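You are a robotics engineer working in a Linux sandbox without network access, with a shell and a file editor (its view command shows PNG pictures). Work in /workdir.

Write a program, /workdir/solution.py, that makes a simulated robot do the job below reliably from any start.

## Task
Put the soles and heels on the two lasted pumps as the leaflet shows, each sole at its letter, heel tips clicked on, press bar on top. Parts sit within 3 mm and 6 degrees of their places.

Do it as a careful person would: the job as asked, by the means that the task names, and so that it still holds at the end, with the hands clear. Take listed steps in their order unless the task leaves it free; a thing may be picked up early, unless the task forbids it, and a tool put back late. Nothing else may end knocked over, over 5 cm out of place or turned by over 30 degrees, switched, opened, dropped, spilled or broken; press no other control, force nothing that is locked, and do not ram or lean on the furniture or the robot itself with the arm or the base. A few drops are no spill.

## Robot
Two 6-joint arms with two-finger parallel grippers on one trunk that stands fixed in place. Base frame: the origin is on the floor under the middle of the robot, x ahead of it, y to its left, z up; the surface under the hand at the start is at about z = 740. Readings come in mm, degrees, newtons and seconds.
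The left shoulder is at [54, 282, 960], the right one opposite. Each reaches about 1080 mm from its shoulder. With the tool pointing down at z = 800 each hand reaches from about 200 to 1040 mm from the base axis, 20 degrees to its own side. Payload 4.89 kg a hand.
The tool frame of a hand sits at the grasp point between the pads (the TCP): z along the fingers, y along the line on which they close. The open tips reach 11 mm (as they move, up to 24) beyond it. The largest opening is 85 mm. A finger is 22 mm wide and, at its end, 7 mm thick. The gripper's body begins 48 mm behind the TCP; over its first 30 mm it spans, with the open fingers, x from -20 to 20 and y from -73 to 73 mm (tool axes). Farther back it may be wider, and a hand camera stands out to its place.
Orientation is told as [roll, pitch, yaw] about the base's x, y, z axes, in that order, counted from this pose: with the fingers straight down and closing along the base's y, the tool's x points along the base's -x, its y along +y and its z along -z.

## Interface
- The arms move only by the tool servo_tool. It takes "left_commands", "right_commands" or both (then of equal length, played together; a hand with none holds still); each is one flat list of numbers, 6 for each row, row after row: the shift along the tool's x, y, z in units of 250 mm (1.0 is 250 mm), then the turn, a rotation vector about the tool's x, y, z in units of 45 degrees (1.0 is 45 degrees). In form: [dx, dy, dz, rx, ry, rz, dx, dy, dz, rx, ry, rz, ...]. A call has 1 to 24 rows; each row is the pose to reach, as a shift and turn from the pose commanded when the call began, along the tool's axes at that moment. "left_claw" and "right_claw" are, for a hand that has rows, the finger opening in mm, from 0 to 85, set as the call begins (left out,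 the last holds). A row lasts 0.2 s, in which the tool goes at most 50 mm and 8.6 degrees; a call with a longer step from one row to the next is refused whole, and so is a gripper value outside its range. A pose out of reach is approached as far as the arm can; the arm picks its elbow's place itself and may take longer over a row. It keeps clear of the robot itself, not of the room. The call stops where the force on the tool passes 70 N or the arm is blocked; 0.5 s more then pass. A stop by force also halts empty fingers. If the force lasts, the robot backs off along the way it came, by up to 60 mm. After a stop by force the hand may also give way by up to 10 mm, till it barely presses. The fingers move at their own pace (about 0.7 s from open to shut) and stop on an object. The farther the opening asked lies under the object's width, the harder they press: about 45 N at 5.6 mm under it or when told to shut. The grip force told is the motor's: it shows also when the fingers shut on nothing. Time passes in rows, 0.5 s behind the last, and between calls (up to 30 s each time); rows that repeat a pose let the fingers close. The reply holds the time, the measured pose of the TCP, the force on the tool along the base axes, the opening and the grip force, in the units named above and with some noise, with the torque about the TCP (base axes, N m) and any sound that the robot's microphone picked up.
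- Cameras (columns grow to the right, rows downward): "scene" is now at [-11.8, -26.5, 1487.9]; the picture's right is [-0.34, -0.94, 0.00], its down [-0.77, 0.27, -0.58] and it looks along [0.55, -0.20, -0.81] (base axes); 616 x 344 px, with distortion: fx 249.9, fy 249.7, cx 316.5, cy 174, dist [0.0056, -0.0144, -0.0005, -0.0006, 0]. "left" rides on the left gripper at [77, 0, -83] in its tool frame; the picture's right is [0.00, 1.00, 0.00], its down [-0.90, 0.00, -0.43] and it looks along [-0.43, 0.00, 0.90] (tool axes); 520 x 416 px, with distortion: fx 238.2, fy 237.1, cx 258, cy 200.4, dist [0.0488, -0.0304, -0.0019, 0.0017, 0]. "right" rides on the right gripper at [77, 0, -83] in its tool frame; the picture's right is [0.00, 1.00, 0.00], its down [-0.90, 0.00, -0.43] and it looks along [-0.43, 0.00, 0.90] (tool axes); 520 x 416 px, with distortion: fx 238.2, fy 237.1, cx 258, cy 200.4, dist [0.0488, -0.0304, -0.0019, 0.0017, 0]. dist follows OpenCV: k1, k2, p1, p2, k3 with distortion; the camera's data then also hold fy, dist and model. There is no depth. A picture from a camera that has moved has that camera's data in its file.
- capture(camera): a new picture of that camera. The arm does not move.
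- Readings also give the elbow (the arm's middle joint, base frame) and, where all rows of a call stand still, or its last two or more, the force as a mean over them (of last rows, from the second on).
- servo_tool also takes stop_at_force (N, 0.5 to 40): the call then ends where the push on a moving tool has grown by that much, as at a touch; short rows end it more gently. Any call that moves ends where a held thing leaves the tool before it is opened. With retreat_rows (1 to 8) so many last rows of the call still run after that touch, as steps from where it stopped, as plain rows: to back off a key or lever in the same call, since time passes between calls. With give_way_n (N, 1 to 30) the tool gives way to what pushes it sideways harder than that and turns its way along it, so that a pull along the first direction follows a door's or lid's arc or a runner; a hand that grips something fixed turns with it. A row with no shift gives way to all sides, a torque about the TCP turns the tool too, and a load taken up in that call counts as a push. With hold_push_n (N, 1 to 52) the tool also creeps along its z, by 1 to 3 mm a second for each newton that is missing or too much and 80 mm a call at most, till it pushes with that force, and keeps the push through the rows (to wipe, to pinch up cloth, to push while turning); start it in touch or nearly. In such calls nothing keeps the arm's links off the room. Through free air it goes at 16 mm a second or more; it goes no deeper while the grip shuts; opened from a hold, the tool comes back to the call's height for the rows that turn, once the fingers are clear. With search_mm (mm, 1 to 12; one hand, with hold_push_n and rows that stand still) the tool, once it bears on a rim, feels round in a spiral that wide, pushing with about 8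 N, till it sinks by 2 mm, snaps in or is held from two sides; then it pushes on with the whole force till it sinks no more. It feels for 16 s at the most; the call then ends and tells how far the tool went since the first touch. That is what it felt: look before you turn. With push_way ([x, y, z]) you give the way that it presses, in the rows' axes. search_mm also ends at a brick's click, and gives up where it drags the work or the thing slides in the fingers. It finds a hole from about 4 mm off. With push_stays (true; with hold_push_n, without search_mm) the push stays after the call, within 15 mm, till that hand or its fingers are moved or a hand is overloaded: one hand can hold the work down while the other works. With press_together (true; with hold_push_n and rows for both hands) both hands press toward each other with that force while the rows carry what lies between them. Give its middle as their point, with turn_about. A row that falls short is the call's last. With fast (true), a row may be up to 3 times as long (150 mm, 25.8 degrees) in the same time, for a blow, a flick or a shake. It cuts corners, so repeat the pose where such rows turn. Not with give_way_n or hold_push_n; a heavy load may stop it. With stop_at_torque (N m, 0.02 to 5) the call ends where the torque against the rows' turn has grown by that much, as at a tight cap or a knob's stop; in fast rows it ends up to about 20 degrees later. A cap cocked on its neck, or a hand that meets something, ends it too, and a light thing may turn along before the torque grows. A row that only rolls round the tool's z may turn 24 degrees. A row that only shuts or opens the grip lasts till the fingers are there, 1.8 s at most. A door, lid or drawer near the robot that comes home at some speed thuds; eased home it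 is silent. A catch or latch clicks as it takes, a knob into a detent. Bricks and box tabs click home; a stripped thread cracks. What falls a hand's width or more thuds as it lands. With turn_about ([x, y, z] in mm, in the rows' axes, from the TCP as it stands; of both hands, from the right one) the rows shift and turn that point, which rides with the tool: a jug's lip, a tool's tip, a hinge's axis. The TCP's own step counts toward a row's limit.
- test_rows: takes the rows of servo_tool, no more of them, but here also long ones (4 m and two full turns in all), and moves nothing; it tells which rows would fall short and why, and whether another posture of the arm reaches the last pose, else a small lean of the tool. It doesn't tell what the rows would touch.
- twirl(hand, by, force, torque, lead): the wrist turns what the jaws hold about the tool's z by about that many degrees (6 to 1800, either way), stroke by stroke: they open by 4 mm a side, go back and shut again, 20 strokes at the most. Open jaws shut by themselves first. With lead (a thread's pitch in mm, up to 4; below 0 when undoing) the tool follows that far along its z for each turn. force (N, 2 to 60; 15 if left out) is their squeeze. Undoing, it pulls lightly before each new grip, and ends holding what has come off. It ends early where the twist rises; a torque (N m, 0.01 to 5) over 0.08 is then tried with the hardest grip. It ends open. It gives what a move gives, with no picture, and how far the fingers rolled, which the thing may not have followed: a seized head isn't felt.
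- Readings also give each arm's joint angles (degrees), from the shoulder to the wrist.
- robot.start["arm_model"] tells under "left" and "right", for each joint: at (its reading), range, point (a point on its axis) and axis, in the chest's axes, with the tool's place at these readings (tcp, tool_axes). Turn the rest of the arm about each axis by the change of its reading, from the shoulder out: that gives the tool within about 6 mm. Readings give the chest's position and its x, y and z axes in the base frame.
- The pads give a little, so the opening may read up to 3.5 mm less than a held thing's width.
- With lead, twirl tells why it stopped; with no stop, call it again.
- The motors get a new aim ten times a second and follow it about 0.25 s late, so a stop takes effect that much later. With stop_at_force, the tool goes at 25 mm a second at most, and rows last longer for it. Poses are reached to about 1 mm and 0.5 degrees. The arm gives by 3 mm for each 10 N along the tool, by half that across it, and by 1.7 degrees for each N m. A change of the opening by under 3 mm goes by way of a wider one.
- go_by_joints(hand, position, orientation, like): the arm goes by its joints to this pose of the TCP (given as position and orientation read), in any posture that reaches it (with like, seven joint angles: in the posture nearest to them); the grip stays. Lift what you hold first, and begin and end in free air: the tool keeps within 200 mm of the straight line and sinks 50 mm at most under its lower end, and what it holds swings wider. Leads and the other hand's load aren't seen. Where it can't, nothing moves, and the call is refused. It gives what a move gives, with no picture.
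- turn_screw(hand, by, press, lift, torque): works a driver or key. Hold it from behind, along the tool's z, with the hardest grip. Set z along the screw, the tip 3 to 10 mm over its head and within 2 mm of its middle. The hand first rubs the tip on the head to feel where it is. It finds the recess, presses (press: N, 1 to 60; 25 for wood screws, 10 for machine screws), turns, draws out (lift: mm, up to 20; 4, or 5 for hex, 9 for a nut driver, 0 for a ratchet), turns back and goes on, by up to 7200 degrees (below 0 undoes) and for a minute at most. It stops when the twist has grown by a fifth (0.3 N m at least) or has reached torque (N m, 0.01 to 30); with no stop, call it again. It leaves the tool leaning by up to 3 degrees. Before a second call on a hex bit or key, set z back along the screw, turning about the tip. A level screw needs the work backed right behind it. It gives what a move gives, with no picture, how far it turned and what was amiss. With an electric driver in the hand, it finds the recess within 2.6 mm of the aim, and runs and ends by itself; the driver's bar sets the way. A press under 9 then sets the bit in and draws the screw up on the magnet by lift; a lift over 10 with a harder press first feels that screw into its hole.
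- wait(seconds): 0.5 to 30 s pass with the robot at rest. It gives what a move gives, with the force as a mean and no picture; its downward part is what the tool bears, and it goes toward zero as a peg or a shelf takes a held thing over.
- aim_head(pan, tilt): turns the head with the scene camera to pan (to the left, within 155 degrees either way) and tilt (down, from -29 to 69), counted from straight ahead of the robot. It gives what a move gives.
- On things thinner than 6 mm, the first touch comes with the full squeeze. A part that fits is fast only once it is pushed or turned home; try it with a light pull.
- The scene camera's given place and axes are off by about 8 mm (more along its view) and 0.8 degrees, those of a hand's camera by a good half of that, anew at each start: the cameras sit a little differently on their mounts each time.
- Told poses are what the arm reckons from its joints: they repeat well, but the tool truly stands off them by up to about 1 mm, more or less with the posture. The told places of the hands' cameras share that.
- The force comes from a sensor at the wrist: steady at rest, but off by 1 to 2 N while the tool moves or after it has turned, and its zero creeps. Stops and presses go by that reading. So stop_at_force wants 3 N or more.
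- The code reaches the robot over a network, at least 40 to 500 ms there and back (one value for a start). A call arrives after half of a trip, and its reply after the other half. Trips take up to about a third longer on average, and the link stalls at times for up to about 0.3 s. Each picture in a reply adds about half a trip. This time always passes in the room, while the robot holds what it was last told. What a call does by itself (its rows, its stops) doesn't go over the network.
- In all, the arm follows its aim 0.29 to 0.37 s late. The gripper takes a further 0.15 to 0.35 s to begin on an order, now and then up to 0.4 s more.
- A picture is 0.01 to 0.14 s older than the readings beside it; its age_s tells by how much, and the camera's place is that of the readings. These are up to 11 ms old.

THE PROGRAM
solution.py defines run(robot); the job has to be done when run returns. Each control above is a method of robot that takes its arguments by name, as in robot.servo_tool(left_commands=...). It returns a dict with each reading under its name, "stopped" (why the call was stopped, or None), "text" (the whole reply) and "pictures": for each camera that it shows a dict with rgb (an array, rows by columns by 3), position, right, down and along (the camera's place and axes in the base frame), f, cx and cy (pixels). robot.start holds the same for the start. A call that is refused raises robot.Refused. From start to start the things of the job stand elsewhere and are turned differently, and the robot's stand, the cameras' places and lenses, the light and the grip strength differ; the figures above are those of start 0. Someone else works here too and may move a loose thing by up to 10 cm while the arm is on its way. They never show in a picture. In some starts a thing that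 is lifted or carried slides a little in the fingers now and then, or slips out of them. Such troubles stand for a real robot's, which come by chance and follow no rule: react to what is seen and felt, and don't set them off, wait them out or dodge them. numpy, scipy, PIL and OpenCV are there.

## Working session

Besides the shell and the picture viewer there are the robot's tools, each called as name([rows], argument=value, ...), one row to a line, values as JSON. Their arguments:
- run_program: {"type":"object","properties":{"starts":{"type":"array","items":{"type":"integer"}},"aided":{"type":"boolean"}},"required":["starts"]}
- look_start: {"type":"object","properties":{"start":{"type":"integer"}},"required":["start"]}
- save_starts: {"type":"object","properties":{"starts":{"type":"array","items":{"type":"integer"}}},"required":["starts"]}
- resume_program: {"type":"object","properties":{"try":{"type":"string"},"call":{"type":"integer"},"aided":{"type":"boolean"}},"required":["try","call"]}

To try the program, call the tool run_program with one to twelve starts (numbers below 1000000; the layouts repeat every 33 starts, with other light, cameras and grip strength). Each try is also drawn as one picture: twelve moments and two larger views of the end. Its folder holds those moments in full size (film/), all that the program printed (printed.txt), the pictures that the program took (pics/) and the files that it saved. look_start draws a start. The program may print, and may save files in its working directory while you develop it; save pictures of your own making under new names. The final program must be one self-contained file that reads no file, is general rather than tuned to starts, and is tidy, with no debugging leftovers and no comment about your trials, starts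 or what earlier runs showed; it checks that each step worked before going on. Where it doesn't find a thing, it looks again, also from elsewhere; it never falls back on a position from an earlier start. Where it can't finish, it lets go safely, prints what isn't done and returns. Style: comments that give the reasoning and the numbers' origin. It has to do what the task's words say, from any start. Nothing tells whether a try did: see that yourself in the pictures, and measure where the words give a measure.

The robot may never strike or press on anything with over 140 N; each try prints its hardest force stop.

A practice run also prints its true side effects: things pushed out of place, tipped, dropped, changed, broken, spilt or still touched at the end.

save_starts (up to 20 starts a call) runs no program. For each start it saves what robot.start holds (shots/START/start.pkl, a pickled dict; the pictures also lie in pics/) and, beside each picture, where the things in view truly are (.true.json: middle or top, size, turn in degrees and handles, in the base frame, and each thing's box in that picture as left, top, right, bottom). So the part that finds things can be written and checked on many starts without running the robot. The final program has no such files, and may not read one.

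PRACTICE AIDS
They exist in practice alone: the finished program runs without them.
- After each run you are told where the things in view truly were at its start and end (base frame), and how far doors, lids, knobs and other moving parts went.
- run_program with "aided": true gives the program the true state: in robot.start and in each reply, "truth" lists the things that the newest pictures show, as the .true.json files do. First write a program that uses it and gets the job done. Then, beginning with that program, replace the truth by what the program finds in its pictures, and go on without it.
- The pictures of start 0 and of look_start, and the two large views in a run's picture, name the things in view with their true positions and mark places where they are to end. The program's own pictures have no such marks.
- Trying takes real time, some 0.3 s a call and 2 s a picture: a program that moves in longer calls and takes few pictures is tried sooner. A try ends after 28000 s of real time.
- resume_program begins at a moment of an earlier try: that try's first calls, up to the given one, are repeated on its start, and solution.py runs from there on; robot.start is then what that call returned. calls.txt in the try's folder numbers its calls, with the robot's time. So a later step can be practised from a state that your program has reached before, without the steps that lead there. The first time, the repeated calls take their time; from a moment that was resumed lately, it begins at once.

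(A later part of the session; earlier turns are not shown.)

```bash
cd /workdir && ls && ls src && wc -l src/*.py && cat build.sh
```

```text
build.sh
dev
pics
runs
shots
solution.py
src
start0
a_base.py
b_shapes.py
c_work.py
d_vision.py
e_scan.py
f_arm.py
g_world.py
h_look.py
i_grip.py
j_handle.py
k_job.py
    89 src/a_base.py
    94 src/b_shapes.py
   251 src/c_work.py
   354 src/d_vision.py
   180 src/e_scan.py
   131 src/f_arm.py
   177 src/g_world.py
   166 src/h_look.py
   284 src/i_grip.py
   172 src/j_handle.py
   246 src/k_job.py
  2144 total
#!/bin/bash
# usage: build.sh [extra files]  -> solution.py
cd /workdir
cat src/*.py "$@" > solution.py
cat src/*.py > dev/sol.py
```

```bash
cd /workdir && cat src/k_job.py
```

```text
# ------------------------------------------------------------------------------------------------
# The job
# ------------------------------------------------------------------------------------------------

class Cobbler(Handler):
    def clicked(self):
        """Whether the last that was heard of a tip is the snap as it latches, not the pop as it comes loose."""
        heard = " ".join(self.events)
        return max(heard.rfind("snap"), heard.rfind("click")) > heard.rfind("pop")

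    def line_up(self, grip, step, height):
        """Hold the part over its place, as it now sits in the fingers."""
        for _ in range(3):
            grip.hand.play(grip.hand.line(grip.over(height), 20) + [grip.over(height)])
            if not self.sight(grip):
                return
            if self.check_place(grip, step) > 15:
                raise Setback("the %s has slid too far in the fingers" % grip.kind.name)

    def lower(self, grip, step):
        """Bring the part down over its pins or into its pocket. Says whether it got there."""
        hand = grip.hand

        def sink(height, force, stride, guided=True):
            goal = shift((height - grip.height()) * UP) @ hand.pose if guided else grip.over(height)
            hand.feel(goal, force, stride)
            nearly = grip.drop + (2.5 if step.kind is TIP else 4.5)
            return grip.height() < max(height + 1.2, nearly) or self.clicked() or self.lost(grip)

        hand.play(hand.line(grip.over(max(step.entry, grip.drop) + 4), 4))
        if not step.pinned:
            return sink(grip.drop - 1, 5, 1, False)
        entered = sink(max(step.entry - 8, -2), 6, 1.2, False)
        if entered and step.entry > 12 and not self.lost(grip):
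            if self.sight(grip):  # a thin part that misses the pins just tips in the fingers
                return False
            entered = sink(grip.drop + 3, 8, 2.5) and sink(grip.drop - 3, 5, 1.2)
        if not entered:
            hand.push(7, search_mm=3)
        return entered or sink(grip.drop - 3, 6, 1.5)

    def thread_on(self, grip, step):
        hand = grip.hand
        self.line_up(grip, step, step.clear)
        for _ in range(3):
            self.line_up(grip, step, max(step.entry, grip.drop) + 10)
            if self.lower(grip, step):
                return
            hand.rise(step.entry + 12 - grip.height(), 5)
        raise Setback("the %s doesn't go on" % step.kind.name)

    def put_on(self, grip, step):
        hand = grip.hand
        self.move(hand, grip.over(step.clear))
        try:
            self.thread_on(grip, step)
        except Setback:
            if not self.lost(grip):  # what slips out here may well have fallen into place
                hand.rise(step.clear - grip.height(), 5)
                raise
        if step.kind is TIP and not self.clicked() and not self.lost(grip):
            hand.push(14)  # it would slide in the fingers at a little over 20 N
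        self.let_go(grip)
        step.goal, step.thing = grip.goal, Thing(step.kind, grip.goal)
        step.thing.fitted, step.thing.on_back = True, False
        self.things.append(step.thing)

    def reach_down(self, step, site, opening, depth):
        """Bring the fingertips down to a site on the work. Gives their pose there, and whether they touched."""
        hand = self.right
        poses = np.array([step.goal @ site @ shift(UP * finger_reach(opening)) @ DOWN @ turn([0, 0, flip])
                          for flip in (0, 180)])
        room = np.minimum(np.minimum(self.link_room(hand, poses), self.room(poses, body_points(opening))), 10)
        pose = poses[np.argmax(room - 0.001 * np.abs(hand.posture(poses)[1] - hand.posture(hand.pose)[1]))]
        self.use(hand)
        self.move(hand, shift(step.clear * UP) @ pose, opening)
        return pose, hand.feel(shift(7 * UP) @ pose, 6, 4) or hand.feel(shift(-depth * UP) @ pose, 5)

    def touch(self, step, site, opening, force=5):
        """Set the fingertips on a site with this force, and lift them. Gives how high over the site they rested."""
        pose, _ = self.reach_down(step, site, opening, 2)
        self.right.push(force)
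        height = (self.right.pose - pose)[2, 3]
        self.right.rise(step.clear)
        return height

    def gauge(self, step):
        """How much too high a part stands over the rim of its recess.

        Pictures can't tell: the gap round a part is as dark as the part. Touching the rim as well
        as the part takes out the arm's error.
        """
        frame, _, thickness = across(step.kind, 105 if step.kind is SHANK else 0)
        beside = np.array([0, 23 * step.side, 0] if step.kind is SHANK else [40, 0, 0])
        astray = (inverse(step.goal @ frame) @ step.thing.pose @ frame)[:3, 3] @ unit(beside)
        beside = beside + max(astray, 0) * unit(beside)  # or the fingers would meet the part, not the rim
        rim = self.touch(step, frame @ shift(beside + step.recess * UP), 0)
        return self.touch(step, frame @ shift(0, 0, max(thickness, step.recess)), 0) - rim

    def square_up(self, step):
        """Centre a part: at each site, one finger and then the other pushes it as far as its place."""
        kind, hand = step.kind, self.right
        sites = ([across(kind, 105 if kind is SHANK else 140)] if step.pinned
                 else [across(kind, 24), across(kind, -10), lengthwise(kind)])
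        for frame, width, thickness in sites:
            # The fingers come down beside the part, both as it was seen and as it should lie.
            local = apply(inverse(step.goal @ frame) @ step.thing.pose, kind.skin)
            sides = np.r_[local[np.abs(local[:, 0]) < 13, 1], -width / 2, width / 2]
            aside, opening = (sides.min() + sides.max()) / 2, min(np.ptp(sides) + 10, 85)
            height = 0.3 * thickness
            if step.recess:  # it rests on the rim, so they must pass just over that
                height += step.recess + min(self.touch(step, frame @ shift(0, aside, step.recess), opening), 2)
            pose, blocked = self.reach_down(step, frame @ shift(0, aside, height), opening, 0)
            play = (hand.opening - width) / 2
            for offset in () if blocked else (play, -play, 0):
                goal = shift((offset - aside) * (step.goal @ frame)[:3, 1]) @ pose
                hand.feel(goal, 8, way=(goal - hand.pose)[:3, 3])
            hand.rise(step.clear)

    def press(self, step, force):
        """Press a part down, the fingertips on both sides of its pins. Gives how much too high it stays."""
        top = shift(UP * step.kind.slabs[-1].top(np.zeros(1)))
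        return self.touch(step, top, 0 if step.kind in (BAR, TIP) else 14, force)

    def inspect(self, step):
        """Measure the part. Gives how far it is off: in height, in degrees, and sideways at its ends."""
        kind, new = step.kind, self.look_closely(self.right, step.thing)
        self.things.remove(step.thing)
        step.thing = new
        if new is None:
            self.look_around(apply(step.goal, kind.centre))
            raise Setback("the %s is not at its place" % kind.name)
        new.fitted = True
        self.things.append(new)
        off = inverse(step.goal) @ new.pose
        aside = np.linalg.norm((apply(off, kind.skin) - kind.skin)[:, :2], axis=1).max()
        return (apply(off, kind.centre) - kind.centre)[2], gap(off, np.eye(4))[1], aside

    @staticmethod
    def nearly_on(step, thing):
        """Whether pushing and pressing can bring the part home from where it is."""
        aside = np.linalg.norm((thing.centre - apply(step.goal, step.kind.centre))[:2])
        return aside < (7 if step.pinned else 16) and gap(thing.pose, step.goal)[1] < (15 if step.pinned else 35)

    def settle(self, step):
        """See that the part sits right, and help it if it doesn't."""
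        for round_ in range(6 if step.recess else 3):
            height, degrees, aside = self.inspect(step)
            if not self.nearly_on(step, step.thing):
                break
            if step.recess:
                # On the rim, its middle is too high by half the recess or more.
                if (aside < 4.5 or round_ > 1) and -2.2 < self.gauge(step) < 0.7:
                    return
                self.square_up(step)
            elif step.kind in SOLES.values() and aside > 2.5 and round_ < 2:
                self.square_up(step)
            elif step.kind is TIP:  # even after a click: opening fingers draw back, and may pull it loose
                proud = self.press(step, 25 + 10 * round_)
                if self.clicked() or round_ and proud < 2:
                    return
            elif (height < 1.7 and degrees < 3.5 or self.press(step, 12) < 2) and aside < 5:
                return
        step.thing.fitted, step.thing = False, None
        raise Setback("it doesn't sit right, and has to come off again")

    def uncover(self):
        """Move aside an outsole that has room under it for a part, and look there."""
        raised = [sole for kind in SOLES.values() for sole in self.loose(kind) if sole.centre[2] > BENCH + 10]
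        if raised:
            sole = max(raised, key=lambda sole: sole.centre[2])
            self.take(sole, None)
            self.free_hands()
            self.look_around(sole.centre)

    def locate(self, step):
        """The loose part for this step. Of twins, the one that lies more to the shoe's side."""
        on_jig = functools.partial(self.look_around, apply(self.jig_pose, self.jig.centre))
        for search in () if self.loose(step.kind) else (self.survey, on_jig, self.uncover, self.uncover):
            search()
            if any(thing.merit > SURE for thing in self.loose(step.kind)):
                break
        if not self.loose(step.kind):
            raise Setback("no %s is to be seen" % step.kind.name)
        return max(self.loose(step.kind),
                   key=lambda thing: (thing.merit > SURE, self.on_shoes(thing), step.side * thing.centre[1]))

    def fetch(self, step):
        try:
            return self.take(self.locate(step), step)
        except Setback:
            for thing in self.loose(step.kind):  # what won't come off again is given another chance
                if step.goal is not None and self.on_shoes(thing) and self.nearly_on(step, thing):
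                    step.thing, thing.fitted = thing, True
            raise

    def follow_sole(self, step):
        """A pad's pocket is in the outsole, which has some play on the pins."""
        sole = next(thing for thing in self.things if thing.kind is SOLES[step.side])
        lying = inverse(self.jig_pose) @ sole.pose
        pocket = apply(lying, np.r_[POCKET * [1, step.side], RISE + LEATHER])
        step.places = [flat([*pocket[:2], RISE + LEATHER], heading_of(lying))]

    def do(self, step):
        if step.kind is PAD:
            self.follow_sole(step)
        for _ in range(16):
            try:
                self.free_hands()
                if not step.thing:
                    grip = self.fetch(step)
                    if grip.goal is None:  # it was only to be moved
                        continue
                    self.put_on(grip, step)
                self.settle(step)
                return
            except Setback as trouble:
                print("%s: %s" % (step.name, trouble))
        raise Setback("no success with the " + step.name)

    def withdraw(self):
        """Leave the hands empty and clear of the work."""
        for hand in self.hands:
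            with contextlib.suppress(Setback):
                self.free_hands()
            if hand.grip:  # there is no way to a free spot, so set it down where it is
                hand.feel(shift((BENCH - hand.pose[2, 3]) * UP) @ hand.pose, 5, 4)
                self.let_go(hand.grip)
            with contextlib.suppress(Setback):
                self.move(hand, self.rest_pose(hand), 85)


def run(robot):
    cobbler, steps = Cobbler(robot), leaflet()
    try:
        cobbler.find_jig()
        cobbler.survey()
        while steps:
            cobbler.do(steps[0])
            del steps[0]
    except Setback as trouble:  # later parts would cover the fault, so the work ends here
        print("Stopped: %s. Not done: %s." % (trouble, ", ".join(step.name for step in steps)))
    else:
        print("All parts are on.")
    if cobbler.jig_pose is not None:
        cobbler.withdraw()
```

```bash
cd /workdir && cat src/j_handle.py
```

```text
# ------------------------------------------------------------------------------------------------
# Taking, holding and laying down a part
# ------------------------------------------------------------------------------------------------

class Handler(Planner):
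    def confirm(self, hand, thing):
        new = self.look_closely(hand, thing)
        self.things.remove(thing)
        if new is None:
            self.phantoms.append(thing)
            self.look_around(thing.centre)
            raise Setback("the %s is not where it was seen" % thing.kind.name)
        self.things.append(new)
        return new

    def neighbour(self, thing, points, reach):
        """The loose part, other than this one, that is nearest to the points, if it is within reach."""
        others = [(other.distance(points).min(), other) for other in self.things
                  if other.kind in STOCK and not other.fitted and other is not thing]
        return min(others + [(reach, None)], key=lambda other: other[0])[1]

    def plan(self, thing, step):
        """A grip that puts the part on or, if there is no good one, a grip to move it to open bench."""
        grip = step and self.best_grip(thing, step)
        if not grip or grip.cost > 10:
            grip = self.best_grip(thing, limit=grip.cost - 7 if grip else 40) or grip
        for care in np.repeat((1, 0.5, 0), 4):  # in a tight spot, half a step or a millimetre decides
            grip = grip or self.best_grip(thing, None, 40, self.random.uniform(-1, 1, 3) * (10, 4, 5), care)
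        return grip

    def hindrance(self, thing):
        """The nearest loose part, if it is only for loose parts that there is no room to grip this one."""
        cleared = copy.copy(self)
        cleared.things = [other for other in self.things if other.kind not in STOCK or other.fitted]
        return cleared.plan(thing, None) and self.neighbour(thing, apply(thing.pose, thing.kind.skin), 90)

    def right_side_up(self, thing, step):
        """Whether a thin part may go on as it lies. If not, moving it turns it over or brings it into view."""
        if thing.on_back is not False:
            step.doubts += 1
            if step.doubts > 6:
                print("%s: it may lie the wrong way up, but turning it hasn't helped" % step.name)
            thing.on_back = step.doubts <= 6 and self.lies_on_back(thing)
        return thing.on_back is False

    def take(self, thing, step, depth=0):
        """Take the part, or else what is in its way. Gives the grip; it has a goal if it is for the step.

        The hand that will take it looks at it first, since the two arms' errors differ.
        """
        face = apply(thing.pose, thing.kind.face)
        blocker = self.neighbour(thing, np.vstack([face + height * UP for height in (2, 4, 6)]), 0)
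        looked = []
        while not blocker or depth > 1:
            grip = self.plan(thing, step)
            hand = grip.hand if grip else self.nearer_hand(apply(thing.pose, thing.kind.skin), 200)
            if hand not in looked:
                thing = self.confirm(hand, thing)
                looked.append(hand)
                if step and thing.kind in THIN and not self.right_side_up(thing, step):
                    step = None
            elif grip:
                if sum(np.linalg.norm(old.spot - thing.centre) < 15 for old in self.failed_grips) > 3:
                    self.rake(thing)
                self.pick(thing, grip)
                return grip
            else:
                blocker = self.hindrance(thing)
                if not blocker or depth > 1:
                    self.rake(thing)
                    raise Setback("the fingers can't get at the " + thing.kind.name)
        return self.take(blocker, None, depth + 1)

    def rake(self, thing):
        """Push a part away from a spot where it can't be gripped, if there is a way to, and begin anew."""
        hand, pose, stroke = self.best_stroke(thing)
        if not hand:
            return
        self.use(hand)
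        self.move(hand, shift(25 * UP) @ pose, 0)
        if hand.feel(pose, 5, 2):
            pose = shift(UP) @ hand.pose
        hand.feel(shift(stroke) @ pose, 6, 3, stroke)
        self.things.remove(thing)
        self.things.append(Thing(thing.guise, shift(0.85 * (hand.pose - pose)[:3, 3]) @ thing.pose))
        hand.play([*along(hand.pose, [-0.05 * stroke, 25 * UP])])
        raise Setback("the %s couldn't be gripped where it lay, and has been pushed out" % thing.kind.name)

    def pick(self, thing, grip):
        hand, pose, name = grip.hand, thing.pose @ grip.tool, thing.kind.name
        above = shift(grip.way_in) @ pose
        self.failed_grips.append(grip)  # until it has worked, or turned out not to be at fault
        self.use(hand)
        self.move(hand, above, grip.opening)
        if not any(max(gap(thing.pose, doubted)) < 3 for doubted in self.doubted):
            picture = hand.look()
            seen, share = fit(thing.guise, thing.pose, [picture], spread=(0.5, 0.5, 0.5, 1, 1, 1))
            if share < 0.3 or gap(seen, thing.pose, thing.kind.centre)[0] > 2.5:
                self.doubted.append(thing.pose)  # if a new look finds it there again, this view is just poor
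                self.failed_grips.pop()
                raise Setback("the %s seems to have been moved" % name)
        if not hand.feel(shift(grip.way_in / 6) @ pose, 6, 4, -grip.way_in):
            hand.feel(pose, 6, 1.5, -grip.way_in)
        if gap(hand.pose, pose)[0] > 2.5:
            hand.play(hand.line(above))
            raise Setback("the fingers met something over the " + name)
        if grip.bite < 4:  # the fingers would ride over so low an edge, unless they brush what it lies on
            hand.feel(shift((grip.bite - 4.6) * UP) @ pose, 5)
        self.events.clear()
        hand.set_claw(grip.width - 10)
        if not -4.5 < hand.opening - grip.width < 3 or self.lost(grip):
            hand.set_claw(grip.opening)
            hand.play(hand.line(above))
            raise Setback("the fingers did not close on the %s as they should" % name)
        self.things.remove(thing)
        hand.grip, grip.taken = grip, inverse(thing.pose) @ hand.pose
        hand.play([*along(hand.pose, grip.way_out[:1], 4), *along(hand.pose, grip.way_out, 15)[1:]])
        if self.lost(grip):
            raise Setback("the %s slipped out" % name)
        self.failed_grips.pop()

    def lost(self, grip):
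        return grip.hand.opening < max(grip.width - 6, 0.3 * grip.width) or self.noticed("left the tool")

    def sight(self, grip):
        """See how the part sits in the fingers. Says whether it has slid by more than a trifle.

        One picture hardly tells the distance, so the fit is held to the pose in which the part was
        taken, but loosely in height, the way that its weight pulls it.
        """
        if self.lost(grip):
            raise Setback("the %s slipped out" % grip.kind.name)
        picture, tips = grip.hand.look(), apply(grip.taken, UP * finger_reach(grip.width))
        turns = [sign * turned for turned in (10 * grip.taken[:3, 1], 4 * UP) for sign in (1, -1)]
        starts = [np.r_[0, 0, -sunk, 0, 0, 0] for sunk in (0, 5, 10)] + [np.r_[0, 0, 0, turned] for turned in turns]
        pose, share = max((fit(grip.kind, picture.tool @ inverse(grip.taken), [picture], (8, 6, 4, 3, 2, 1.5),
                               (0.5, 0.5, 3, 3, 3, 2), pivot=tips, start=start) for start in starts),
                          key=lambda trial: trial[1])
        if share < 0.5:
            raise Setback("the %s is not to be made out in the fingers" % grip.kind.name)
        before, grip.tool = grip.tool, inverse(pose) @ picture.tool
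        distance, degrees = gap(inverse(before), inverse(grip.tool))
        return distance > 2 or degrees > 4

    @staticmethod
    def let_go(grip):
        hand = grip.hand
        hand.set_claw(max(grip.width, hand.opening) + 8)
        hand.grip = None
        hand.play([shift(height * UP) @ hand.pose for height in (2, 6, 14, 30, 45)])

    def lay_down(self, grip):
        grip.goal, thing = self.free_spot(grip)
        self.move(grip.hand, grip.over(30))
        if not grip.hand.feel(grip.over(6), 5, 4):
            grip.hand.feel(grip.over(0), 5)
        self.let_go(grip)
        thing.on_back = None if grip.on_back else grip.on_back  # turning it over may have failed
        self.things.append(thing)

    def free_hands(self):
        """Lay down what a hand still holds, and look for what it has lost."""
        for hand in self.hands:
            if hand.grip and not self.lost(hand.grip):
                self.lay_down(hand.grip)
            if hand.grip:
                point, hand.grip = apply(hand.pose @ inverse(hand.grip.tool), hand.grip.kind.centre), None
                hand.set_claw(hand.claw)  # the loss may still be about to stop a call
                hand.rise(30, 10)
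                self.look_around(point)
```

```bash
cd /workdir && cat src/h_look.py src/g_world.py
```

```text
# ------------------------------------------------------------------------------------------------
# Looking for the jig and the parts
# ------------------------------------------------------------------------------------------------

class Lookout(Workplace):
    def find_jig(self):
        """Find the jig roughly with the head's camera, then exactly, and the cameras' mounts with it."""
        picture = self.robot.start["pictures"]["scene"]
        for pan in (-20, 0, -40, 25, None):
            pose, score = spot_jig(Picture(picture), self.jig, shift(600, 0, BENCH + SEAT), 560, 8)
            if score > 0.45:
                self.jig_pose = pose
                break
            if pan is None:
                raise Setback("the jig is not to be seen")
            for hand in self.hands:  # an arm may be in the way
                hand.play(hand.sweep(hand.pose, shift(380, hand.side * 380, 1130) @ DOWN))
            self.robot.aim_head(pan=pan, tilt=50)
            picture = self.robot.capture(camera="scene")["pictures"]["scene"]
        for hand in self.hands:
            pictures, first = [], hand is self.right
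            # The jig has to show in different parts of the picture and with the wrist turned,
            # or a shifted or turned camera can't be told from a shifted or turned jig.
            for x, y, roll in ((-110, 0, -100), (0, 130, 0), (0, -130, 0), (-110, 0, 80), (0, 0, 160), (0, 0, 0)):
                with contextlib.suppress(Setback):
                    pictures.append(self.view(hand, apply(self.jig_pose, self.jig.pale + [x, y, 0]), 200,
                                              roll=roll, slant=10, margin=40 if first else 15))
            pose, share = calibrate(hand, pictures, self.jig, self.jig_pose)
            if share < 0.5:
                raise Setback("the %s camera doesn't show the jig" % hand.name)
            if first:
                self.jig_pose = pose
            hand.correct(apply(self.jig_pose, self.jig.centre) - apply(pose, self.jig.centre))

    def loose(self, kind):
        return [thing for thing in self.things if thing.kind is kind and not thing.fitted]

    def nearer_hand(self, points, distance):
        return min(self.hands, key=lambda hand: self.viewpoint(hand, points, distance, slant=0)[1]
                   + 0.02 * np.linalg.norm(points.mean(0) - hand.base) + 3 * hand.side)

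    def take_stock(self, scans, least=0.35):
        """Enter the scans' best sightings, as many as there are parts and no two in one place."""
        found = [thing for kind in STOCK for thing in self.loose(kind) if thing.merit < SURE]
        self.things = [thing for thing in self.things if thing not in found]
        wanted = [kind for kind in STOCK if sum(thing.kind is kind for thing in self.things) < STOCK[kind]]
        for new in (thing for scan in scans for kind in wanted for thing in scan.candidates(kind)):
            new.merit *= 0.7 ** sum(old.kind is new.kind and new.overlaps(old) for old in self.phantoms)
            if new.merit > least:
                found.append(new)
        for new in sorted(found, key=lambda thing: -thing.merit):
            if (sum(thing.kind is new.kind for thing in self.things) < STOCK[new.kind]
                    and not any(new.overlaps(thing) for thing in self.things if thing.kind in STOCK)):
                self.things.append(new)

    def survey(self):
        """Look over the whole bench, each time from somewhat different places."""
        patch = np.array([[x, y, -SEAT] for x in (-130, 0, 130) for y in (-200, 0, 200)])
        scatter = 50 if self.things else 0
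        pictures = []
        for hand in self.hands[::-1]:
            for x, y in ((-170, 120), (40, 120), (250, 150), (250, 350), (40, 350), (-170, 350)):
                aim = np.r_[[x, hand.side * y] + self.random.uniform(-scatter, scatter, 2), 0]
                with contextlib.suppress(Setback):
                    pictures.append(self.view(hand, apply(self.jig_pose, patch + aim), 330 - scatter, slant=10))
        scan = Scan(self, pictures, self.jig_pose[:2, 3] - [390, 490], self.jig_pose[:2, 3] + [420, 640],
                    [*STOCK, *BOARDS.values()])
        self.things = [thing for thing in self.things if thing.fitted] + [Thing(PLATE, self.jig_pose)]
        for side, board in BOARDS.items():
            # Only the faint rests tell a board's ends apart, but it always points the way the shoes do.
            self.things += [Thing(board, thing.pose @ turn([0, 0, 180 * (thing.pose[0, 0] < 0)]), thing.merit)
                            for thing in scan.candidates(board, 2)
                            if side * (thing.centre - self.jig_pose[:3, 3])[1] > 0][:1]
        self.take_stock([scan])
        self.things += scan.clutter(self.things)

    def views_of(self, points, distance, count=3):
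        hand, pictures = self.nearer_hand(points, distance), []
        for _ in range(count):
            pictures.append(self.view(hand, points, distance, used=pictures))
        return pictures

    def look_around(self, point):
        """Look anew at all that lies near a point: as far as a thing may have been moved, and more."""
        pictures = self.views_of(np.c_[circle(*point[:2], 130, 8), np.full(8, BENCH)], 290)
        scans = []
        if PLATE.body.across(apply(inverse(self.jig_pose), point)) < 40:  # it may lie on the shoes
            higher = self.views_of(apply(self.jig_pose, self.jig.maroon + 30 * UP), 270)
            middle = apply(self.jig_pose, self.jig.centre)
            scans = [Scan(self, higher, middle - 220, middle + 220, STOCK, BENCH + SEAT + height)
                     for height in (-24, -3, 18, 39)]
            pictures += higher
        self.things = [thing for thing in self.things if thing.kind not in STOCK or thing.fitted
                       or np.linalg.norm((thing.centre - point)[:2]) > 140]
        self.take_stock([Scan(self, pictures, point - 250, point + 250, STOCK)] + scans, 0.5)

    @staticmethod
    def on_shoes(thing):
        return thing.centre[2] > BENCH + 60  # the boards' highest rests are 50 mm

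    def look_closely(self, hand, thing, views=2):
        """The part as close views show it, or None where it isn't there."""
        kind, pictures = thing.kind, []
        floor = thing.low[2] - 3 if self.on_shoes(thing) else BENCH
        while True:
            pictures.append(self.view(hand, apply(thing.pose, kind.rim[:, 0]), 150 + 0.6 * kind.radius, used=pictures))
            if len(pictures) < views:
                continue
            scan = Scan(self, pictures, thing.centre - kind.radius - 40, thing.centre + kind.radius + 40, [kind], floor)
            expected = scan.verify(thing.guise, thing.pose, 1 if thing.fitted else 10)
            found = [new for new in scan.candidates(kind, 2) + [expected]
                     if not any(new.overlaps(old) for old in self.things if old.kind is kind and old is not thing)]
            favour = 0.1 if thing.fitted else 0.03  # a recess's outline rivals that of its part
            best = max(found, key=lambda new: new.merit + favour * (new is expected), default=None)
            if best and best.merit > (SURE if len(pictures) == views else 0.57):
                if kind in THIN:
                    lying = flat([*best.pose[:2, 3], BENCH], heading_of(best.pose))
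                    if np.abs(apply(best.pose - lying, kind.skin)).max() < 2:  # that much is the pictures' error
                        best = Thing(kind, lying, best.merit)
                    self.note_face(best, thing, pictures)
                reversed_ = kind is BAR and best.pose[:3, 0] @ thing.pose[:3, 0] < 0  # its ends are alike
                return Thing(kind, best.pose @ turn([0, 0, 180]), best.merit) if reversed_ else best
            if len(pictures) > views:
                return None

    def note_face(self, new, old, pictures):
        """A thin part that still lies on its 14 mm pedestal is right side up, and shows how that face looks."""
        if abs(new.pose[2, 3] - BENCH - 14) < 3.5 and angle(new.pose[:3, 2], UP) < 8:
            new.on_back, grain = False, grain_of(new.kind, new.pose, pictures)
            if grain.agreement > self.grains.get(new.kind, Grain(None, 0.25)).agreement:  # noise stays under that
                self.grains[new.kind] = grain
        elif max(gap(new.pose, old.pose)) < 8:
            new.on_back = old.on_back

    def fly_over(self, thing):
        """Pictures from along a level line close over the part; none where there is no room for that.

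        The wrist doesn't turn between them, so the arm's errors are the same in all.
        """
        for height, hand, heading in itertools.product((108, 120, 135), self.hands, range(0, 360, 45)):
            middle = flat(thing.centre + height * UP, heading_of(thing.pose) + heading) @ DOWN
            poses = np.array([middle @ shift([12, y, 0] - MOUNT[:3, 3]) for y in range(-72, 73, 24)])
            if self.arm_room(hand, poses).min() > 8 and self.clearance(hand, poses, (0, 42, 85)).min() > 8:
                return [self.view_from(hand, pose) for pose in poses]
        return []

    def lies_on_back(self, thing):
        """Whether a thin part lies the wrong way up. None if it must first be moved to where that can be seen.

        The trim tapers like the rest of the heel: its underside is 1.6 % larger. Cork and pad have
        another grain there, which correlates by about 0.1 with that of the upper face, against 0.5 to 1.
        """
        kind, known = thing.kind, self.grains.get(thing.kind)
        if kind is TRIM or known:
            pictures = self.fly_over(thing)
            if not pictures:
                return None
            if kind is TRIM:
                return bool(oversize(kind, thing.pose, pictures) > 0.75)
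            grain = grain_of(kind, fit(kind, thing.pose, pictures)[0], pictures)
            if grain.agreement > 0.45:
                return correlation(known.pattern, grain.pattern) < 0.25
        print("Nothing shows which face of the %s is up; it is used as it lies." % kind.name)
        return False


# ------------------------------------------------------------------------------------------------
# The workplace: what stands where, and how the hands get about in it
# ------------------------------------------------------------------------------------------------

class Setback(Exception):
    """A step did not work out; the caller looks again and tries anew."""


class Workplace:
    def __init__(self, robot):
        self.robot = robot
        self.events = []        # sounds and reasons for stops since the fingers last closed on a part
        self.hands = [Hand(robot, name, self.events) for name in ("right", "left")]
        self.right = self.hands[0]  # the jig stands to its side: only this hand reaches all of it
        self.jig, self.jig_pose = Jig(), None
        self.things = []
        self.phantoms = []      # sightings that a closer look did not bear out
        self.doubted = []       # poses of parts that the last look before gripping did not bear out
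        self.failed_grips = []
        self.grains = {}        # of the thin parts' upper faces, by kind
        self.random = np.random.default_rng(0)

    def other(self, hand):
        return self.hands[hand is self.right]

    def noticed(self, *words):
        return any(word in event for word in words for event in self.events)

    def distance(self, points, without=None, reach=30):
        """Distance of points from everything known; exact up to `reach`."""
        shape, points = points.shape[:-1], points.reshape(-1, 3)
        local = apply(inverse(self.jig_pose), points)
        out = np.minimum(self.jig.room_distance(local), points[:, 2] - BENCH)
        low = np.flatnonzero(local[:, 2] < POST_TOP + 10 + reach)
        if len(low):
            points, local = points[low], local[low]
            near = (np.abs(local[:, 0] - 95) < 125 + reach) & (np.abs(local[:, 1]) < 120 + reach)
            out[low[near]] = np.minimum(out[low[near]], self.jig.distance(local[near]))
            first, last = points.min(0) - reach, points.max(0) + reach
            for thing in self.things:
                if thing is not without and np.all(thing.low < last) and np.all(thing.high > first):
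                    near = thing.encloses(points, reach)
                    if near.any():
                        out[low[near]] = np.minimum(out[low[near]], thing.distance(points[near], reach))
        return out.reshape(shape)

    def link_room(self, hand, poses):
        """How much room the links have, beyond 10 mm for the roughness of their model."""
        balls, _, leeway = hand.posture(poses)
        other = self.other(hand)
        parked = self.rest_pose(other)
        others = np.vstack([other.posture(parked)[0], apply(parked, [0, 0, -60]), other.base])
        apart = np.linalg.norm(balls[..., None, :] - others, axis=-1) - np.r_[other.BALL_RADII + 50, 160, 200]
        trunk = np.hypot(balls[..., 0], balls[..., 1]) - np.where(balls[..., 2] < 940, 70, 35)  # wider at the waist
        room = (np.min([self.distance(balls, reach=90), apart.min(-1), trunk], 0) - hand.BALL_RADII - 10).min(-1)
        return np.where(leeway > 0, room, np.minimum(room, leeway))

    def arm_room(self, hand, poses):
        """The same for choosing where to go, which also leaves out what the arm has failed to reach."""
        room = self.link_room(hand, poses)
        for wrist in hand.shunned:
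            room[np.linalg.norm(poses[:, :3, 3] - WRIST_TO_TCP * poses[:, :3, 2] - wrist, axis=1) < 60] = -1
        return room

    def room(self, poses, points, without=None):
        """For each pose of the tool, how much room these points of it have."""
        return self.distance(apply_each(poses, points), without).min(1)

    def clearance(self, hand, poses, openings=()):
        poses = np.reshape(poses, (-1, 4, 4))
        points = [part for opening in (hand.opening, *openings)
                  for part in (finger_points(opening)[::2], body_points(opening))]
        if hand.grip:
            points.append(apply(inverse(hand.grip.tool), hand.grip.kind.skin))
        return np.minimum(self.link_room(hand, poses), self.room(poses, np.vstack(points)))

    def stations(self, hand, pose):
        """Poses by which to leave or near this one: over it, nearer to the robot, or back along the tool."""
        place, pointing = pose[:3, 3], pose[:3, 2]
        roll = np.clip(hand.posture(pose)[1], 1 - ROLL_LIMIT, ROLL_LIMIT - 1)
        middle = np.array([450.0, self.jig_pose[1, 3] / 2 + hand.side * 170, 1080.0])
        stations = [(np.r_[place[:2], max(place[2], height)] * (1 - pull) + middle * pull, pull) for height, pull in
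                    ((0, 0), (880, 0), (970, 0), (880, 0.25), (1020, 0.1), (900, 0.6), (0, 1))]
        stations += [(place - 150 * pointing, 0), (place + [-130, 0, 40], 0)]
        return [hand.with_roll(position, pointing * (1 - pull) - UP * pull, roll) for position, pull in stations]

    def route(self, hand, goal):
        """Rows to the goal that keep 15 mm from everything; less only near an end that has less itself."""
        ends = np.array([hand.pose, goal])
        at_ends, (outward, inward) = self.clearance(hand, ends), (self.stations(hand, end) for end in ends)
        best = -8, None
        for i, j in sorted(itertools.product(range(len(outward)), repeat=2), key=sum):
            stations = [hand.pose, outward[i], inward[j], goal]
            legs = [leg for leg in zip(stations, stations[1:]) if max(gap(*leg)) > 0.01]
            poses = np.array([goal] + [pose for leg in legs for pose in hand.sweep(*leg, step=16)])
            away = np.linalg.norm(poses[:, None, :3, 3] - ends[:, :3, 3], axis=-1)
            wanted, room = np.minimum((at_ends - 2 + 0.1 * away).min(1), 15), self.clearance(hand, poses)
            if (room - wanted).min() > best[0] and np.all(room > np.minimum(wanted - 3, 1)):
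                best = (room - wanted).min(), legs
            if best[0] >= 0:
                break
        if best[1] is None:
            raise Setback("no clear way for the %s hand" % hand.name)
        return [pose for leg in best[1] for pose in hand.sweep(*leg)]

    def move(self, hand, goal, claw=None):
        """Go to the goal. The fingers travel at the narrower of their old and new openings."""
        if claw is not None and claw < hand.claw:
            hand.set_claw(claw)
        stopped = hand.play(self.route(hand, goal) + [goal])
        if not stopped and 3 < max(gap(hand.pose, goal)) < 12:  # a long way magnifies the error of the tool's angles
            stopped = hand.play(hand.line(goal) + [goal])
        if stopped or max(gap(hand.pose, goal)) > 5:
            if not stopped or "left the tool" not in stopped:
                hand.shunned.append(apply(goal, -WRIST_TO_TCP * UP))
            raise Setback("the %s hand did not get there: %s" % (hand.name, stopped or "it fell short"))
        if claw is not None and claw > hand.claw:
            hand.set_claw(claw)

    def rest_pose(self, hand):
        """Out of the other hand's way and, on the right, with the wrist well off the wall."""
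        y = 600 if hand.side > 0 else max(-520, self.jig_pose[1, 3] - 220)
        return shift(380, y, 1120) @ DOWN

    def use(self, hand):
        other = self.other(hand)
        if gap(other.pose, self.rest_pose(other))[0] > 40:
            self.move(other, self.rest_pose(other))

    def viewpoint(self, hand, points, distance, used=(), slant=20, roll=None, margin=15):
        """The best pose of the tool for seeing the points, and what speaks against it.

        The view should be no more than `slant` off the vertical, and 35 degrees from those in `used`:
        across a long thing, since its edges look the same from anywhere along them.
        """
        target = points.mean(0)
        _, sizes, axes = np.linalg.svd(points - target, full_matrices=False)
        crosswise = np.eye(3) - np.outer(axes[0], axes[0]) * (1 - sizes[1] / sizes[0])
        stretch = np.repeat([1.0, 1.25, 1.6, 2.1], len(VIEWS))
        poses = np.tile(VIEWS, (4, 1, 1))
        back = -poses[:, :3, :3] @ GAZE
        eyes = target + back * stretch[:, None] * distance
        poses[:, :3, 3] = eyes - poses[:, :3, :3] @ MOUNT[:3, 3]
        fingertips = np.array([[0, side * 50, finger_reach(85 * abs(side))] for side in (-1, 0, 1)])
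        fit_for_use = np.minimum(self.arm_room(hand, poses), self.room(poses, fingertips)) > margin
        poses, back, eyes, stretch = (a[fit_for_use] for a in (poses, back, eyes, stretch))
        points = thinned(points, 10)
        seen = np.einsum("npi,nij->npj", points - eyes[:, None], poses[:, :3, :3] @ MOUNT[:3, :3])
        across, down = np.abs(seen[..., 0]) / seen[..., 2], seen[..., 1] / seen[..., 2]
        shown = (across < 0.95) & (down > -0.75) & (down < np.where(across < 0.25, 0.6, 0.2))  # past the fingers
        rays = points[:, None] + unit(eyes[:, None] - points)[:, :, None] * np.arange(30, 180, 18)[:, None]
        rays = apply(inverse(self.jig_pose), rays)
        shown &= np.minimum(self.jig.distance(rays), self.jig.room_distance(rays)).min(-1) > 0
        cost = (np.maximum(np.degrees(np.arccos(np.clip(back[:, 2], -1, 1))) - slant, 0) + 50 * (stretch - 1)
                + 100 * (1 - shown.mean(1)))
        rolls = hand.posture(poses)[1]
        cost += 0.05 * np.abs(rolls - hand.posture(hand.pose)[1]) if roll is None else 0.5 * np.abs(rolls - roll)
        for picture in used:
            apart = np.degrees(np.linalg.norm((back - unit(picture.pose[:3, 3] - target)) @ crosswise, axis=1))
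            cost += 1.5 * np.maximum(35 - apart, 0)
        for i in np.argsort(cost)[:150]:
            if self.clearance(hand, poses[i], (0, 42, 85))[0] > margin:
                return poses[i], cost[i]
        return None, np.inf

    def view(self, hand, points, distance, **wishes):
        pose = self.viewpoint(hand, points, distance, **wishes)[0]
        if pose is None:
            raise Setback("the %s hand can't get a view" % hand.name)
        return self.view_from(hand, pose)

    def view_from(self, hand, pose):
        self.use(hand)
        self.move(hand, pose, 85)
        return hand.look()
```

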